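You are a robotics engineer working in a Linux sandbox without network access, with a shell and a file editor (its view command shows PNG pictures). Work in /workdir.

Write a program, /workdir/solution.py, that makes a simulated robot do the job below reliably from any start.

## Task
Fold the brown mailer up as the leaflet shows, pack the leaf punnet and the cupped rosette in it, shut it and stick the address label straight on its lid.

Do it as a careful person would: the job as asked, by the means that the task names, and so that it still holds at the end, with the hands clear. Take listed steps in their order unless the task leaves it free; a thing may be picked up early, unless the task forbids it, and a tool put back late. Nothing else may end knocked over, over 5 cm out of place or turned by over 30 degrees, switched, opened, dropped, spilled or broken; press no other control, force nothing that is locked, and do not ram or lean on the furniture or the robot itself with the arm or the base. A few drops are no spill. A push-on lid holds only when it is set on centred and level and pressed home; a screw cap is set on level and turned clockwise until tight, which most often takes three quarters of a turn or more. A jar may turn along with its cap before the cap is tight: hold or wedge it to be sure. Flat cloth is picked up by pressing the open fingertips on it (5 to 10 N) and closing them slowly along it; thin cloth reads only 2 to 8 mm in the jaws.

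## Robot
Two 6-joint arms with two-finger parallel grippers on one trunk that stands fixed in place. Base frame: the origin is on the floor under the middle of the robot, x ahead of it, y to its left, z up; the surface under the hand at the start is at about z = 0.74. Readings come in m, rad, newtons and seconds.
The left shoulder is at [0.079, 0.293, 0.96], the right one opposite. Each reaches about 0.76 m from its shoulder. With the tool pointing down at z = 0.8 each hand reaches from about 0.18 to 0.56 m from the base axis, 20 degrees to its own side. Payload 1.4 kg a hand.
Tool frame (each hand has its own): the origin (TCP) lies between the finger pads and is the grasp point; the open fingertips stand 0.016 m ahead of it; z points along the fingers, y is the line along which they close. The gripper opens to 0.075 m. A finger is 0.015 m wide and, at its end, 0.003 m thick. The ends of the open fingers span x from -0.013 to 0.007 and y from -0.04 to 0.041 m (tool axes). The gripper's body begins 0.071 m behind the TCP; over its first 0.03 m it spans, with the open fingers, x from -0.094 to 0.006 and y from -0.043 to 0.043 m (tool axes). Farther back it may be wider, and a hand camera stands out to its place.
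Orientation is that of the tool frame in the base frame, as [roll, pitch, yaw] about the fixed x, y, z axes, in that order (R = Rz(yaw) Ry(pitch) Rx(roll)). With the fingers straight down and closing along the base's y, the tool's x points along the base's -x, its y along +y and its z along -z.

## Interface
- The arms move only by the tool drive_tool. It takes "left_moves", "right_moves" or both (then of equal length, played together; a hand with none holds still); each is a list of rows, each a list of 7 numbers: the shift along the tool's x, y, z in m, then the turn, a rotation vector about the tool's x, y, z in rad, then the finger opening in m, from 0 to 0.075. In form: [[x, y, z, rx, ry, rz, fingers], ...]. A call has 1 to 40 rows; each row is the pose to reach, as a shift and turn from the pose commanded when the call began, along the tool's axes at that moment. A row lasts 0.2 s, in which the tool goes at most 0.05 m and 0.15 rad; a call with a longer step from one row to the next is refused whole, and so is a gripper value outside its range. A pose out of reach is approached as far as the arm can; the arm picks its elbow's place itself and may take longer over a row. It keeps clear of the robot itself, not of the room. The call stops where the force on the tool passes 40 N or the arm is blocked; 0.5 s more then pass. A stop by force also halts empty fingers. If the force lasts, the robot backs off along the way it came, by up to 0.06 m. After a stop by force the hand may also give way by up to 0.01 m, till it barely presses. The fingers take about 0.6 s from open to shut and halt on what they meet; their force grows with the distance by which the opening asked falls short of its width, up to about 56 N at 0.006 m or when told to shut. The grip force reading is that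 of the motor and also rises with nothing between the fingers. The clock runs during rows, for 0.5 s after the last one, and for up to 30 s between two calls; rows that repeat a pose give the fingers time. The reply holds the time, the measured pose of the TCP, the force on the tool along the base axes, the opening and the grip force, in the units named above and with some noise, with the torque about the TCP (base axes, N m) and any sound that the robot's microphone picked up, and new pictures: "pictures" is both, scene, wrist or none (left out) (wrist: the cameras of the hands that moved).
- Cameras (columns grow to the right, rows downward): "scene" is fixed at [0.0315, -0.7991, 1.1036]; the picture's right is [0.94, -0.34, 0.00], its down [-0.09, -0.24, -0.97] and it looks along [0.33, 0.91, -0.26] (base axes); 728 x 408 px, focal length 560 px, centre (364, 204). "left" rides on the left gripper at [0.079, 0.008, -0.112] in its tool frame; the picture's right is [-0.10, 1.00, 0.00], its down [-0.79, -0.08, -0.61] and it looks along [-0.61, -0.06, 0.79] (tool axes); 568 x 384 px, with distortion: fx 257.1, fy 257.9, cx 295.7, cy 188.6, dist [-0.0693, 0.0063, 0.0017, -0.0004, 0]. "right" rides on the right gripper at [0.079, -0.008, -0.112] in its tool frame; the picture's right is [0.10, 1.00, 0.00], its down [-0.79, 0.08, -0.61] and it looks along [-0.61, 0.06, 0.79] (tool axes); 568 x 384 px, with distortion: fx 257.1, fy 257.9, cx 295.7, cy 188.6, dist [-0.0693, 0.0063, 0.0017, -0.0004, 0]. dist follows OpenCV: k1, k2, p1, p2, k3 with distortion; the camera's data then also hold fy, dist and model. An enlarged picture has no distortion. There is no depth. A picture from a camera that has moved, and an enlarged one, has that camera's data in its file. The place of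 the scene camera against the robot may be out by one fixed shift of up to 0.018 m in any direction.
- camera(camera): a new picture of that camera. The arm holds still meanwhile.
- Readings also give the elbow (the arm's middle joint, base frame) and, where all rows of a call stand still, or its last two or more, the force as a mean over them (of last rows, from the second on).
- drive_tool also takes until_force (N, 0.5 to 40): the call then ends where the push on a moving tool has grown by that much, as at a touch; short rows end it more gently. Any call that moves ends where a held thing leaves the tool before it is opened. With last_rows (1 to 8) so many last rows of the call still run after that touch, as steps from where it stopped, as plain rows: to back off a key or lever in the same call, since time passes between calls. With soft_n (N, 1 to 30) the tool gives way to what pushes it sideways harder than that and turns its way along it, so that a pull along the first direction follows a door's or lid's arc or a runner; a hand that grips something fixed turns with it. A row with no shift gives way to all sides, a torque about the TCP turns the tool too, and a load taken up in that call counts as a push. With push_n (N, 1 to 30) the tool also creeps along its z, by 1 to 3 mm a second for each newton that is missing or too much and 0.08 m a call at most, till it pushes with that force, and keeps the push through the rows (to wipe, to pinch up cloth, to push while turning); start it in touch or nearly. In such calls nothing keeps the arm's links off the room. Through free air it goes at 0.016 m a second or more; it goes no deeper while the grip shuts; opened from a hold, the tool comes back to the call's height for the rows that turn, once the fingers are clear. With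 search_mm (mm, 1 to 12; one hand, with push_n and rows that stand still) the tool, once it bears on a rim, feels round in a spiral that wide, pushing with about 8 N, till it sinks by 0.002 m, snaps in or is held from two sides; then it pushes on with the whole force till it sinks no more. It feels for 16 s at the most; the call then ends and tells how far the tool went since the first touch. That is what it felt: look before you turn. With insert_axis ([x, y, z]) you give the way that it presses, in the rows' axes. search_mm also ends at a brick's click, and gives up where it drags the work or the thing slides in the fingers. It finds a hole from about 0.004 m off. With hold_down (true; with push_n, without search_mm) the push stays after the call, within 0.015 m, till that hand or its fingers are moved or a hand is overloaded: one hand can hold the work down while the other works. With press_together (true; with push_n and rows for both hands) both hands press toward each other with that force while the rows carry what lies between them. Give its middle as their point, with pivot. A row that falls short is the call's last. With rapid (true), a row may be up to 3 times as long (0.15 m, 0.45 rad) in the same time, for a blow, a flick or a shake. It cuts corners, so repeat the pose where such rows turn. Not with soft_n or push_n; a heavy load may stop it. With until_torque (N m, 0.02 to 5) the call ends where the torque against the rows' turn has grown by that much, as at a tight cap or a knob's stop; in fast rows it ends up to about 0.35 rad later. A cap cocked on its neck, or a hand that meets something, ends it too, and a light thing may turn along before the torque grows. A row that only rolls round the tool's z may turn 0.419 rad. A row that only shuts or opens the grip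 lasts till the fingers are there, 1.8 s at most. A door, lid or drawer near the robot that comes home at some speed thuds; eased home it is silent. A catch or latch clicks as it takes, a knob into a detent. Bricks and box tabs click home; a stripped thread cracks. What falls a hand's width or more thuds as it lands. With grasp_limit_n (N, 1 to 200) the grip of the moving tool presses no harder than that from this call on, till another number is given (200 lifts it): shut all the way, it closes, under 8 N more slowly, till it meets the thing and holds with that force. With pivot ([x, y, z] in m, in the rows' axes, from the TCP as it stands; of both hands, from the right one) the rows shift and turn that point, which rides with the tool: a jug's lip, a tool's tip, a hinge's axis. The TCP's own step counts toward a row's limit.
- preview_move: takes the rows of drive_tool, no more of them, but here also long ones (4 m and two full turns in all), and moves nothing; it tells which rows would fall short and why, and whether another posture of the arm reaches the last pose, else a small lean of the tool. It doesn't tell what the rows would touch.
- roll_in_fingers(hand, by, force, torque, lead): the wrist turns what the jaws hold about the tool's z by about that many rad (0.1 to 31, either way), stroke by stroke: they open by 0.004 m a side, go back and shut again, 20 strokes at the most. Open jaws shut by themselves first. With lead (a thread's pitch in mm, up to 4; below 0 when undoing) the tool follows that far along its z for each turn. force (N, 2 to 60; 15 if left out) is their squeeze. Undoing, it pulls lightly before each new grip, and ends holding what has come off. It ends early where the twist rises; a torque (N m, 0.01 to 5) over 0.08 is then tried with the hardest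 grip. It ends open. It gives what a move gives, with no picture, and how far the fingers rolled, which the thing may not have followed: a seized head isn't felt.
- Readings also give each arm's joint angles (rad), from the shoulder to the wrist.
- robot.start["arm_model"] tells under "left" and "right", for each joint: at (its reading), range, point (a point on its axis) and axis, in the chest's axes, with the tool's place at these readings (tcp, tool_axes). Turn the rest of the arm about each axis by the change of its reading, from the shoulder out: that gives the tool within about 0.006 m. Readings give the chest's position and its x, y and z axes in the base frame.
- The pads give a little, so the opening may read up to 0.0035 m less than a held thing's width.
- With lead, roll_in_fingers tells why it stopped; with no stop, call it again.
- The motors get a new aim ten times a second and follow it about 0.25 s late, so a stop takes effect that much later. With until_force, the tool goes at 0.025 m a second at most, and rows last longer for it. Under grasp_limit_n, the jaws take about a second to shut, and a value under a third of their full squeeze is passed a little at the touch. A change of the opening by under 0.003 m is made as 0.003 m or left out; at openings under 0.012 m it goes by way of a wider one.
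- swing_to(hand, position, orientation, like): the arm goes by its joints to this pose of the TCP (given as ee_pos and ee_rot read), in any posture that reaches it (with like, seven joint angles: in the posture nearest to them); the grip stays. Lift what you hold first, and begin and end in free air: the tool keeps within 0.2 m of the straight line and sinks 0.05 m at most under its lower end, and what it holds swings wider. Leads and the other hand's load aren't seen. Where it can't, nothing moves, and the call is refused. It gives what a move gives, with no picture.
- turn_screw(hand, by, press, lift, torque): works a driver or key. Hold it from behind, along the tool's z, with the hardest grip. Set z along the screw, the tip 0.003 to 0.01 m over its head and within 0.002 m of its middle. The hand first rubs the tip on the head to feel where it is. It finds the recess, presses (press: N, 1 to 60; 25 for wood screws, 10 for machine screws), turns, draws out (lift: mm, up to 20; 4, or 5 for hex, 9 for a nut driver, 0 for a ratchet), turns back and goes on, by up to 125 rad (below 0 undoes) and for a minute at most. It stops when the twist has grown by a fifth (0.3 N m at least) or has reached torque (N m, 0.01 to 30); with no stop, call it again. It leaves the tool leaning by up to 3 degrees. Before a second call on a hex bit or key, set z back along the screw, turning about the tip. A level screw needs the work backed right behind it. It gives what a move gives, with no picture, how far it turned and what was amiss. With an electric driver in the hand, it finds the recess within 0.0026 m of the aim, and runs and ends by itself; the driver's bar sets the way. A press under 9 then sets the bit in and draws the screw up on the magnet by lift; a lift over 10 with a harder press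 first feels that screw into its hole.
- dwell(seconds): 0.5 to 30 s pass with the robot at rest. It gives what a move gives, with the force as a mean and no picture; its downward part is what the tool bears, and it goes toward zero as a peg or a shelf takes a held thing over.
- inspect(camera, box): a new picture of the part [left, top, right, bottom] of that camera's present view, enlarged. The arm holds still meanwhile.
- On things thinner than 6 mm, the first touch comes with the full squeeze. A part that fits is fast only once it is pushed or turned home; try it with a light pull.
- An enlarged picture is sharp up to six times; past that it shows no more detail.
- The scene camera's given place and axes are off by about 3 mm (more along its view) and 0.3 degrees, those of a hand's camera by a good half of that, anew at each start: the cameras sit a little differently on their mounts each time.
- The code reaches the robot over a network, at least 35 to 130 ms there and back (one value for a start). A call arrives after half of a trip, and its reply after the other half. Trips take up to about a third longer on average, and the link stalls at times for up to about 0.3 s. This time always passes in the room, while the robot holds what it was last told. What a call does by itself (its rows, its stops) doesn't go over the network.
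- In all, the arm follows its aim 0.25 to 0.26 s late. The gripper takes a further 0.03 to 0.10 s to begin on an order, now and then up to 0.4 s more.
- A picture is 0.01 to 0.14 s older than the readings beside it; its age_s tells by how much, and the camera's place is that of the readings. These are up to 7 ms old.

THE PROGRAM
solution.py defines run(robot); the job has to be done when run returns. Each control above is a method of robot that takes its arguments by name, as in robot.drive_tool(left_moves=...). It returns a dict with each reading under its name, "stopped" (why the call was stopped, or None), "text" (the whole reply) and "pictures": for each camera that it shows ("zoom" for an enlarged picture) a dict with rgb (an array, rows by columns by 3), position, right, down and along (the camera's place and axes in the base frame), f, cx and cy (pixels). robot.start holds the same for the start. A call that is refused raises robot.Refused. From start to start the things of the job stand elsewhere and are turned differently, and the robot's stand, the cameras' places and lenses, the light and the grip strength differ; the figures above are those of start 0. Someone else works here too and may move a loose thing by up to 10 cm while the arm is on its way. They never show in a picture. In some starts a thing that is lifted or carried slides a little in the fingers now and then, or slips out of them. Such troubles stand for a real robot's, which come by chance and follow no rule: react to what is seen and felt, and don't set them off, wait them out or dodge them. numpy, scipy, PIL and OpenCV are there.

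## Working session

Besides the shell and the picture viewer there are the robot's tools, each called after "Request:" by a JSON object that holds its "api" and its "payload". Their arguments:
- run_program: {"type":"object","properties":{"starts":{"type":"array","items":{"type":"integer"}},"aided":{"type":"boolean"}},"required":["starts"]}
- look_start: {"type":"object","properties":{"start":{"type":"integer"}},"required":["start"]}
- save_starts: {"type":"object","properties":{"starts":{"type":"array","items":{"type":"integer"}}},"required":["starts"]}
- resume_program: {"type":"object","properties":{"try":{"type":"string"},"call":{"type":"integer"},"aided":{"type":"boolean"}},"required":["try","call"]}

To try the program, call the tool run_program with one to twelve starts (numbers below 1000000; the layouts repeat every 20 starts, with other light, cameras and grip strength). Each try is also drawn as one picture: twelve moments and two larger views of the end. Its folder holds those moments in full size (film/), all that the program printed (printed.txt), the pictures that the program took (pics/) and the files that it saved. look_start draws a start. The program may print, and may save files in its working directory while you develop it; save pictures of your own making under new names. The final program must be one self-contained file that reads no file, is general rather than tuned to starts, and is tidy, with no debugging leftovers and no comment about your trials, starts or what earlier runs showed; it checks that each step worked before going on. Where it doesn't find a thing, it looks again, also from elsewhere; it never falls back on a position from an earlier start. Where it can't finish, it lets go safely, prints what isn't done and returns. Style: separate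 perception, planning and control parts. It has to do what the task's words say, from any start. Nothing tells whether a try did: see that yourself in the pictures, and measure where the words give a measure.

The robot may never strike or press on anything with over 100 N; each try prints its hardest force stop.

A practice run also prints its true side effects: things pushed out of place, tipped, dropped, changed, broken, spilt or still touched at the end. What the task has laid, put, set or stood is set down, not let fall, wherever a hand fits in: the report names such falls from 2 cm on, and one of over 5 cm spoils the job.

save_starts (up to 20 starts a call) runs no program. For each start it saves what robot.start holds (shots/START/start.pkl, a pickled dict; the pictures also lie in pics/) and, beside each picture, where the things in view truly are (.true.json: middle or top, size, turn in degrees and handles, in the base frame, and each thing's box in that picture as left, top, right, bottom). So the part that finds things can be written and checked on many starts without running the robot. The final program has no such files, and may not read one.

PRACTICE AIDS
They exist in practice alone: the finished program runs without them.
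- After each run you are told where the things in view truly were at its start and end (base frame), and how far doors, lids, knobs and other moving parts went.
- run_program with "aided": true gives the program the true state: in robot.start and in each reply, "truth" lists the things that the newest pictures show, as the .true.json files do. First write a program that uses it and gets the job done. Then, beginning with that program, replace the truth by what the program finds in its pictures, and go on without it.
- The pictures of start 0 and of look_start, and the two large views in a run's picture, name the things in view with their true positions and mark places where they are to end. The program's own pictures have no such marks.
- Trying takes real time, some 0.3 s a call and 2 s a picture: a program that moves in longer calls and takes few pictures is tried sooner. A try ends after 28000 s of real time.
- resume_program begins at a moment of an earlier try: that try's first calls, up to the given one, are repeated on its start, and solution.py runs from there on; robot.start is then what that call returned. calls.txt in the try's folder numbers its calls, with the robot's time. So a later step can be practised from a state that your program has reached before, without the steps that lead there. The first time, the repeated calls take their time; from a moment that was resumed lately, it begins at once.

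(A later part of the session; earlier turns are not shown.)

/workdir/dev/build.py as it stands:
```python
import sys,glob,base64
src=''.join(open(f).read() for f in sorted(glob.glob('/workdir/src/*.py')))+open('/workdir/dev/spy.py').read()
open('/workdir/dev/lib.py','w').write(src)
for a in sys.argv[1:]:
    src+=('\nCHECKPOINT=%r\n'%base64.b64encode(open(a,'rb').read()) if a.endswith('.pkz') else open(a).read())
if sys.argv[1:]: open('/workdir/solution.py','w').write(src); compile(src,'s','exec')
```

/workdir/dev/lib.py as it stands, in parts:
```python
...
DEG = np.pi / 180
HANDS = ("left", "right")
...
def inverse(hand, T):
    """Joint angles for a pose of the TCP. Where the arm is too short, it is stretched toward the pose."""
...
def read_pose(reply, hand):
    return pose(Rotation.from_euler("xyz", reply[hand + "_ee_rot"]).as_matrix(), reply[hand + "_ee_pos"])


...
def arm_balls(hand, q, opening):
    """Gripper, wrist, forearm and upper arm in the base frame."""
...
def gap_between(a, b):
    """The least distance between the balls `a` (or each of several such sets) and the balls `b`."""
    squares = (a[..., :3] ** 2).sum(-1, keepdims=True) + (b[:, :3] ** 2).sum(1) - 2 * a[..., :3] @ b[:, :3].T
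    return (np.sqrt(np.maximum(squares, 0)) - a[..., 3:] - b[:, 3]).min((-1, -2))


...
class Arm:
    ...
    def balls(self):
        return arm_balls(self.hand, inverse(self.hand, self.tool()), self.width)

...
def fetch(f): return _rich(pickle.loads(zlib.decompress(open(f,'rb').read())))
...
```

Request:
{"api": "resume_program", "payload": {"try": "097_start0", "call": 68, "aided": true}}

```text
start 0: the program ran to its end; ended at 667 s after 221 calls; force stops 0; side effects: post box right side is still touched; post box right inner is still touched; post box right dust is still touched; post box right back ear is still touched; picture: runs/099_start0/film.png
truly, at the start (base frame, m): brown mailer middle [0.26, -0.028, 0.741], turned -127.0 degrees; leaf punnet middle [0.474, 0.295, 0.76], turned 32.0 degrees; brown mailer inside top [0.263, -0.03, 0.743], turned -127.0 degrees; cupped rosette middle [0.421, 0.38, 0.763], turned 32.0 degrees; address label middle [0.339, -0.344, 0.815], turned -90.0 degrees; brown mailer back wall middle [0.324, -0.077, 0.741], turned to -0.0 degrees (shut 90.0, open 0.0); brown mailer right back ear middle [0.262, -0.156, 0.741], turned to 0.0 degrees (shut 90.0, open 0.0); brown mailer left inner wall middle [0.371, 0.119, 0.741], turned to -0.0 degrees (shut 90.0, open 0.0); brown mailer lid middle [0.387, -0.124, 0.741], turned to -0.0 degrees (shut 90.0, open 0.0); brown mailer right lid wing middle [0.329, -0.2, 0.741], turned to 0.0 degrees (shut 90.0, open 0.0); brown mailer left wall top middle [0.35, 0.092, 0.741], turned to -0.0 degrees (shut 90.0, open 0.0); brown mailer right outer wall middle [0.19, -0.12, 0.741], turned to -0.0 degrees (shut 90.0, open 0.0); brown mailer left outer wall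 middle [0.329, 0.064, 0.741], turned to -0.0 degrees (shut 90.0, open 0.0); brown mailer left front ear middle [0.258, 0.101, 0.741], turned to -0.0 degrees (shut 90.0, open 0.0); brown mailer tuck flap middle [0.447, -0.17, 0.741], turned to -0.0 degrees (shut 90.0, open 0.0); brown mailer left back ear middle [0.384, 0.005, 0.741], turned to 0.0 degrees (shut 90.0, open 0.0)
truly, at the end (base frame, m): brown mailer middle [0.287, -0.014, 0.742], turned -82.0 degrees; leaf punnet middle [0.474, 0.295, 0.76], turned 32.0 degrees; brown mailer inside top [0.291, -0.014, 0.743], turned -82.0 degrees; cupped rosette middle [0.421, 0.38, 0.763], turned 32.0 degrees; address label middle [0.339, -0.344, 0.815], turned -90.0 degrees; brown mailer right wall top middle [0.307, -0.163, 0.741], turned to -0.1 degrees (shut 90.0, open 0.0); brown mailer right inner wall middle [0.311, -0.196, 0.741], turned to 0.1 degrees (shut 90.0, open 0.0); brown mailer right outer wall middle [0.302, -0.128, 0.741], turned to -0.0 degrees (shut 90.0, open 0.0); brown mailer tuck flap middle [0.269, -0.017, 0.914], turned to 1.1 degrees (shut 90.0, open 0.0); brown mailer right back ear middle [0.352, -0.105, 0.773], turned to -28.8 degrees (shut 90.0, open 0.0); brown mailer right front ear middle [0.234, -0.124, 0.765], turned to -0.6 degrees (shut 90.0, open 0.0); brown mailer right lid wing middle [0.33, -0.095, 0.854], turned to -54.3 degrees (shut 90.0, open 0.0); brown mailer lid middle [0.302, -0.012, 0.846], turned to 13.3 degrees (shut 90.0, open 0.0); brown mailer left lid wing middle [0.289, 0.082, 0.845], turned to 1.4 degrees (shut 90.0, open 0.0); brown mailer back wall middle [0.329, -0.009, 0.772], turned to 102.2 degrees (shut 90.0, open 0.0); brown mailer front wall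 middle [0.22, -0.023, 0.766], turned to 53.2 degrees (shut 90.0, open 0.0)
truly, parts that move: brown mailer back wall turns from 90 (shut) to 0 (open) degrees: -0 at the start, -0 to 112.5 on the way, 102.2 at the end; brown mailer right back ear turns from 90 (shut) to 0 (open) degrees: 0 at the start, -37.4 to 0.1 on the way, -28.8 at the end; brown mailer left inner wall turns from 90 (shut) to 0 (open) degrees: -0 at the start, -0 to 0.1 on the way, 0.1 at the end; brown mailer lid turns from 90 (shut) to 0 (open) degrees: -0 at the start, -0 to 21.1 on the way, 13.3 at the end; brown mailer right lid wing turns from 90 (shut) to 0 (open) degrees: 0 at the start, -54.9 to 19.1 on the way, -54.3 at the end; brown mailer left wall top turns from 90 (shut) to 0 (open) degrees: -0 at the start, -0.1 to -0 on the way, -0.1 at the end; brown mailer right outer wall turns from 90 (shut) to 0 (open) degrees: -0 at the start, -0.1 to 4.1 on the way, -0 at the end; brown mailer left outer wall turns from 90 (shut) to 0 (open) degrees: -0 at the start, -0 to 2.9 on the way, 0.1 at the end
done raising the walls
```

```bash
cd /workdir/runs/099_start0; cut -c1-150 dev.txt | tail -n +11
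```

```text
     #97 [ 91. 206.   4.] [ 94. 202.   4.] lag [-3.  4.  0.] w75  (291 0 0 -105.0)
     #99 [ 90. 206.  -1.] [ 94. 202.  -1.] lag [-4.  5.  0.] w74  (291 0 0 -105.0)
     #101 [ 88. 196.  -1.] [ 92. 194.  -1.] lag [-5.  1.  1.] w75  (291 0 0 -105.0)
     #103 [ 87. 196.  -1.] [ 92. 194.  -1.] lag [-5.  2.  1.] w75 B=6 L=4 (291 0 0 -105.1)
     #105 [ 87. 194.  -1.] [ 92. 194.  -1.] lag [-4. -0.  3.] w75 B=6 L=5 (291 0 0 -105.1)
     #107 [ 87. 197.  -1.] [ 92. 194.  -1.] lag [-3.  1.  2.] w75 B=5 L=5 rw=3 (291 0 0 -105.2)
     #109 [ 89. 198.  -2.] [ 92. 194.  -1.] lag [-2.  2.  3.] w75 B=11 L=8 rw=7 (291 0 0 -105.1)
     #111 [ 88. 197.  -3.] [ 91. 192.  -1.] lag [-2.  5.  1.] w75 B=22 L=11 rw=11 (291 0 0 -105.1)
     #113 [ 87. 194.  -4.] [ 89. 185.  -1.] lag [-1. 10.  1.] w75 B=41 L=11 rw=11 (291 0 0 -105.2)
     #116 [ 86. 184.  -1.] [ 86. 175.  -1.] lag [ 0. 10.  3.] w75 B=58 L=12 rw=19 (290 1 0 -105.2)
     #118 [166. 210.   3.] [165. 204.  34.] lag [ 0.  3. -0.] w75 B=29 rw=8 (290 1 0 -105.2)
  !! 126 None ['right hand out of reach, approached as far as the arm can: row 13 (row 13: the arm would meet the other arm; short by 0.01 m and 0.07 
  #126 track r4 s=0.56 B=29 rw=8 (290 0 0 -105.2) | 0.2 0.5 -0.8 -0.0°   the right arm was stopped on its way
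#126 sweep  t=321
  site (335 -20 -90) 4.8
  site (335 -20 -90) 4.7
  #144 track r2 s=0.59 B=27 rw=8 (324 -17 0 -93.9) | -0.1 0.9 -0.9 0.1°   
  site (325 -17 -94) 1.4
  site (325 -17 -94) 1.6
  #144 right stroke on back cost 1.2 
     #149 [30. 80.  3.] [45. 63.  2.] lag [-14.  14.   6.] w74 B=24 rw=8 (329 -17 20 -94.0) tilt u0 v23
  #149 left stroke on front cost 12.0 {'other arm': 2}
     #156 [ -44. -125.   -3.] [ -45. -124.   -8.] lag [ 1. -1.  0.] w50 B=24 lo=3 ro=3 rw=8 (329 -17 20 -93.9) tilt u0 v23
     #158 [ -43. -115.    4.] [ -45. -113.   -2.] lag [ 2. -3.  2.] w50 B=24 lo=3 ro=3 rw=8 (329 -17 20 -93.9) tilt u0 v23
     #160 [ -43. -117.    2.] [ -45. -113.   -2.] lag [ 2. -6. -3.] w50 F=24 B=25 lo=3 ro=4 rw=8 (329 -17 20 -94.1) tilt u-0 v24
     #162 [ -44. -110.  -14.] [ -45. -113.   -2.] lag [ 0. -9. -2.] w24 F=105 B=24 lo=3 ro=4 rfe=-5 rw=8 (329 -17 20 -94.2) tilt u0 v23
     #164 [ -53. -166.  -23.] [ -55. -165.   19.] lag [ 1. -0.  1.] w51 F=54 B=24 ro=3 rw=8 (329 -17 20 -94.2) tilt u-0 v23
  #167 right stroke on right inner cost 0.1 
     #173 [166.  -3.   2.] [175.   0.   2.] lag [-10.  -6.   1.] w60 F=54 B=24 rw=8 (323 -16 -0 -94.2)
  #182 track l5 s=0.55 F=54 B=24 rw=8 (323 -16 0 -94.2) | 0.3 0.1 -1.2 0.1° B+2 L-2  
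#182 set_back  t=449
  #182 left stroke on back cost 6.0 
     #192 [-93. 216.   4.] [-92. 214.   0.] lag [-1.  2.  3.] w0 F=53 B=24 rw=8 (323 -16 -0 -94.2)
     #194 [-81. 205.   5.] [-79. 207.   0.] lag [-2. -1.  1.] w0 F=53 B=24 rw=8 (323 -16 -0 -94.2)
     #196 [-84. 208.   9.] [-79. 203.   0.] lag [-4.  3.  9.] w0 F=53 B=37 rw=8 (323 -16 0 -94.2)
     #198 [-82. 211.   8.] [-79. 203.   0.] lag [-3.  6.  8.] w0 F=54 B=50 L=4 rw=8 (323 -16 -0 -94.2)
     #200 [-80. 214.   3.] [-79. 203.   0.] lag [-1.  9. 11.] w0 F=53 B=63 L=8 rw=8 (323 -16 -0 -94.2)
     #202 [-77. 211.  -2.] [-79. 203.   0.] lag [3. 9. 8.] w0 F=53 B=76 L=11 rw=-17 (323 -16 -0 -94.1)
     #204 [-72. 171.   4.] [-76. 170.  -4.] lag [ 3. 15.  2.] w0 F=53 B=84 L=10 rw=-30 (323 -16 -0 -94.1)
     #206 [-62. 139.  -2.] [-66. 135.  -4.] lag [ 3. 30.  9.] w0 F=53 B=84 L=8 rw=8 (316 -15 -0 -92.1)
     #208 [-53. 100.  -8.] [-55. 102.  -3.] lag [-1. 28.  9.] w0 F=53 B=84 L=7 rw=8 (311 -15 -0 -90.5)
     #211 [-51.  87. -10.] [-55.  98.  -3.] lag [ 2. 34.  7.] w0 F=53 B=84 L=9 rw=8 (309 -15 -0 -90.1)
     #213 [-140.  177.   27.] [-150.  160.  -28.] lag [-3.  0.  0.] w0 F=53 B=42 rw=-14 (302 -14 -0 -88.0)
  #222 track l5 s=0.50 F=53 B=42 rw=-14 (302 -14 -0 -88.1) | 0.1 1.7 -0.8 0.5° rw+22 F-2 B+5 L-5 BAD 
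  spring back top 145 rest 42.3 share 0.311
#222 set_back  t=522
  #222 left stroke on back cost 1.2 
     #230 [-94. 212.   0.] [-92. 214.   0.] lag [-2. -2. -1.] w0 F=53 B=42 rw=-14 (303 -14 -0 -88.1)
     #232 [-78. 207.   2.] [-79. 207.   0.] lag [ 1. -1.  1.] w0 F=53 B=42 rw=-14 (303 -14 -0 -88.1)
     #234 [-77. 203.  -3.] [-79. 203.   0.] lag [ 2. -5.  2.] w0 F=53 B=71 L=4 rw=-14 (303 -14 -0 -88.1)
     #236 [-77. 202.  -4.] [-79. 203.   0.] lag [ 2.  3. -1.] w0 F=53 B=81 L=8 rw=-26 (303 -14 -0 -88.1)
     #238 [-70. 173.   6.] [-76. 170.  -4.] lag [ 6. 22.  2.] w0 F=53 B=80 L=12 rw=-26 (302 -14 0 -88.1)
     #240 [-58. 146.   4.] [-66. 135.  -4.] lag [ 7. 41. 15.] w0 F=53 B=79 L=15 rw=-27 (300 -14 -0 -87.5)
     #242 [-50. 111.  -6.] [-55. 102.  -3.] lag [ 4. 40. 17.] w0 F=53 B=79 L=15 rw=-14 (295 -15 0 -86.0)
     #245 [-49.  95.  -9.] [-55.  98.  -3.] lag [ 6. 44. 13.] w0 F=53 B=80 L=15 rw=-14 (293 -15 -0 -85.4)
     #247 [-141.  179.   26.] [-150.  160.  -28.] lag [-3.  3. -0.] w0 F=53 B=42 L=4 rw=-19 (282 -15 -0 -82.1)
  #256 track l5 s=0.46 F=53 B=42 L=4 rw=-19 (282 -15 -0 -82.3) | 1.0 1.1 -1.0 -0.3° rw+5 F-3 B+7 L-9 T-2 BAD 
  spring back top 145 rest 42.5 share 0.313
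#256 set_back  t=594
  #256 left stroke on back cost 1.1 
     #263 [-92. 212.  -0.] [-92. 214.   0.] lag [-0. -1. -1.] w0 F=53 B=42 L=4 rw=-19 (282 -15 -0 -82.3)
     #265 [-79. 204.   2.] [-79. 207.   0.] lag [-0. -3. -1.] w0 F=53 B=42 L=4 rw=-19 (282 -15 -0 -82.3)
     #267 [-78. 204.  -3.] [-79. 203.   0.] lag [ 2. -3.  3.] w0 F=53 B=69 L=6 rw=-19 (282 -15 -0 -82.4)
     #269 [-77. 203.  -3.] [-79. 203.   0.] lag [ 2.  6. -1.] w0 F=53 B=75 L=16 lw=4 rw=-34 (282 -15 -0 -82.4)
     #271 [-69. 175.  18.] [-76. 170.  -4.] lag [ 7. 20.  6.] w0 F=53 B=76 L=21 rw=-47 (283 -15 -0 -82.4)
     #273 [-58. 134.  -0.] [-66. 135.  -4.] lag [ 8. 17.  3.] w0 F=53 B=98 L=16 rbe=-9 rw=-19 (282 -15 0 -82.4)
     #275 [-49. 111.  -5.] [-55. 102.  -3.] lag [ 6. 27. 19.] w0 F=53 B=99 L=13 rbe=-13 rw=-19 (282 -15 -0 -82.4)
     #278 [-49. 108.  -5.] [-55.  98.  -3.] lag [ 6. 20. 26.] w0 F=53 B=112 L=8 rbe=-37 rw=-19 (282 -15 0 -82.3)
     #280 [-152.  143.  -62.] [-150.  160.  -28.] lag [-2.  0. -1.] w0 F=53 B=103 L=13 rbe=-29 rw=-55 (282 -15 0 -82.3)
  #289 track l5 s=0.49 F=53 B=102 L=13 rbe=-29 rw=-54 (283 -15 0 -82.4) | 0.8 -0.3 -0.3 0.3° rbe+29 rw+35 BAD 
  spring back top 145 rest 102.2 share 0.752
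#289 end real 672 t=667
```

```bash
cd /workdir/dev; cat > logq.py <<'E'
from lib import *
def calls(run):
    out={}
    for blk in open(f'/workdir/runs/{run}/log.txt').read().split('\n#'):
        n=int(blk.lstrip('#').split()[0]); d={'head':blk.split('\n')[0]}
        for l in blk.split('\n')[1:]:
            if ': ' in l:
                k,v=l.split(': ',1)
                try: d[k]=eval(v)
                except: d[k]=v
        out[n]=d
    return out
def Q(d,h): return inverse(h,read_pose(d,h))
if __name__=='__main__':
    C=calls('099_start0')
    for n in (120,123,126,127):
        d=C.get(n)
        if d and 'left_ee_pos' in d:
            a,b=[arm_balls(h,Q(d,h),.075) for h in HANDS]; D=np.linalg.norm(a[:,None,:3]-b[None,:,:3],axis=2)-a[:,None,3]-b[None,:,3]; i,j=np.unravel_index(D.argmin(),D.shape); print(n,d['head'],D.min()*1000,i,j,a[i]*1000,b[j]*1000)
E
python3 logq.py; grep -n "" ../runs/099_start0/calls.txt | sed -n '124,128p' | cut -c1-200; python3 - <<'E'
import pickle,zlib
from lib import *
calls,o=fetch('../runs/099_start0/ck_0126.pkz'); rig=o[0]
print(gap_between(rig['left'].balls(),rig['right'].balls()), [ (rig[h].calibration.values[:6]/DEG).round(1) for h in HANDS])
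a=arm_balls('left',inverse('left',rig['left'].commanded),.075); b=arm_balls('right',inverse('right',rig['right'].commanded),.075); print(gap_between(a,b))
E
```

```text
126 126 drive_tool {'right_moves': 40} 33.47398736203605 75 21 [ 259.12  111.91 1123.81   40.4 ] [ 204.72   49.31 1111.28   10.  ]
127 127 drive_tool {'left_moves': 5} 32.67965499741643 75 21 [ 258.46  112.41 1125.65   40.4 ] [ 204.93   50.05 1113.48   10.  ]
124:124 313.9 s drive_tool
125:125 314.0 s inspect
126:126 320.9 s drive_tool
127:127 322.6 s drive_tool
128:128 324.0 s drive_tool
0.0352056959151208 [array([ 0.1, -0.4,  0.2,  1.2, -0.2, -1.8]), array([ 0.2,  0.2, -0.1,  1.1,  0.5, -2.4])]
0.03506051918324632
```

```bash
cd /workdir; wc -l src/*.py dev/full.py dev/fake.py dev/build.py; ls runs | tail -5
```

```text
   182 src/a_geom.py
   118 src/b_body.py
    90 src/b_box.py
    39 src/b_scene.py
    90 src/c_cam.py
   197 src/d_flat.py
    95 src/d_things.py
   160 src/d_track.py
    59 src/e_plan.py
   215 src/e_stroke.py
   239 src/f_ctl.py
   206 src/g_folds.py
    33 src/h_goods.py
   138 src/i_lid.py
    47 src/j_label.py
   151 src/k_hands.py
   176 src/l_eye.py
   408 src/m_job.py
    99 dev/full.py
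    42 dev/fake.py
     6 dev/build.py
  2790 total
095_start1
096_start0
097_start0
098_start0
099_start0
```

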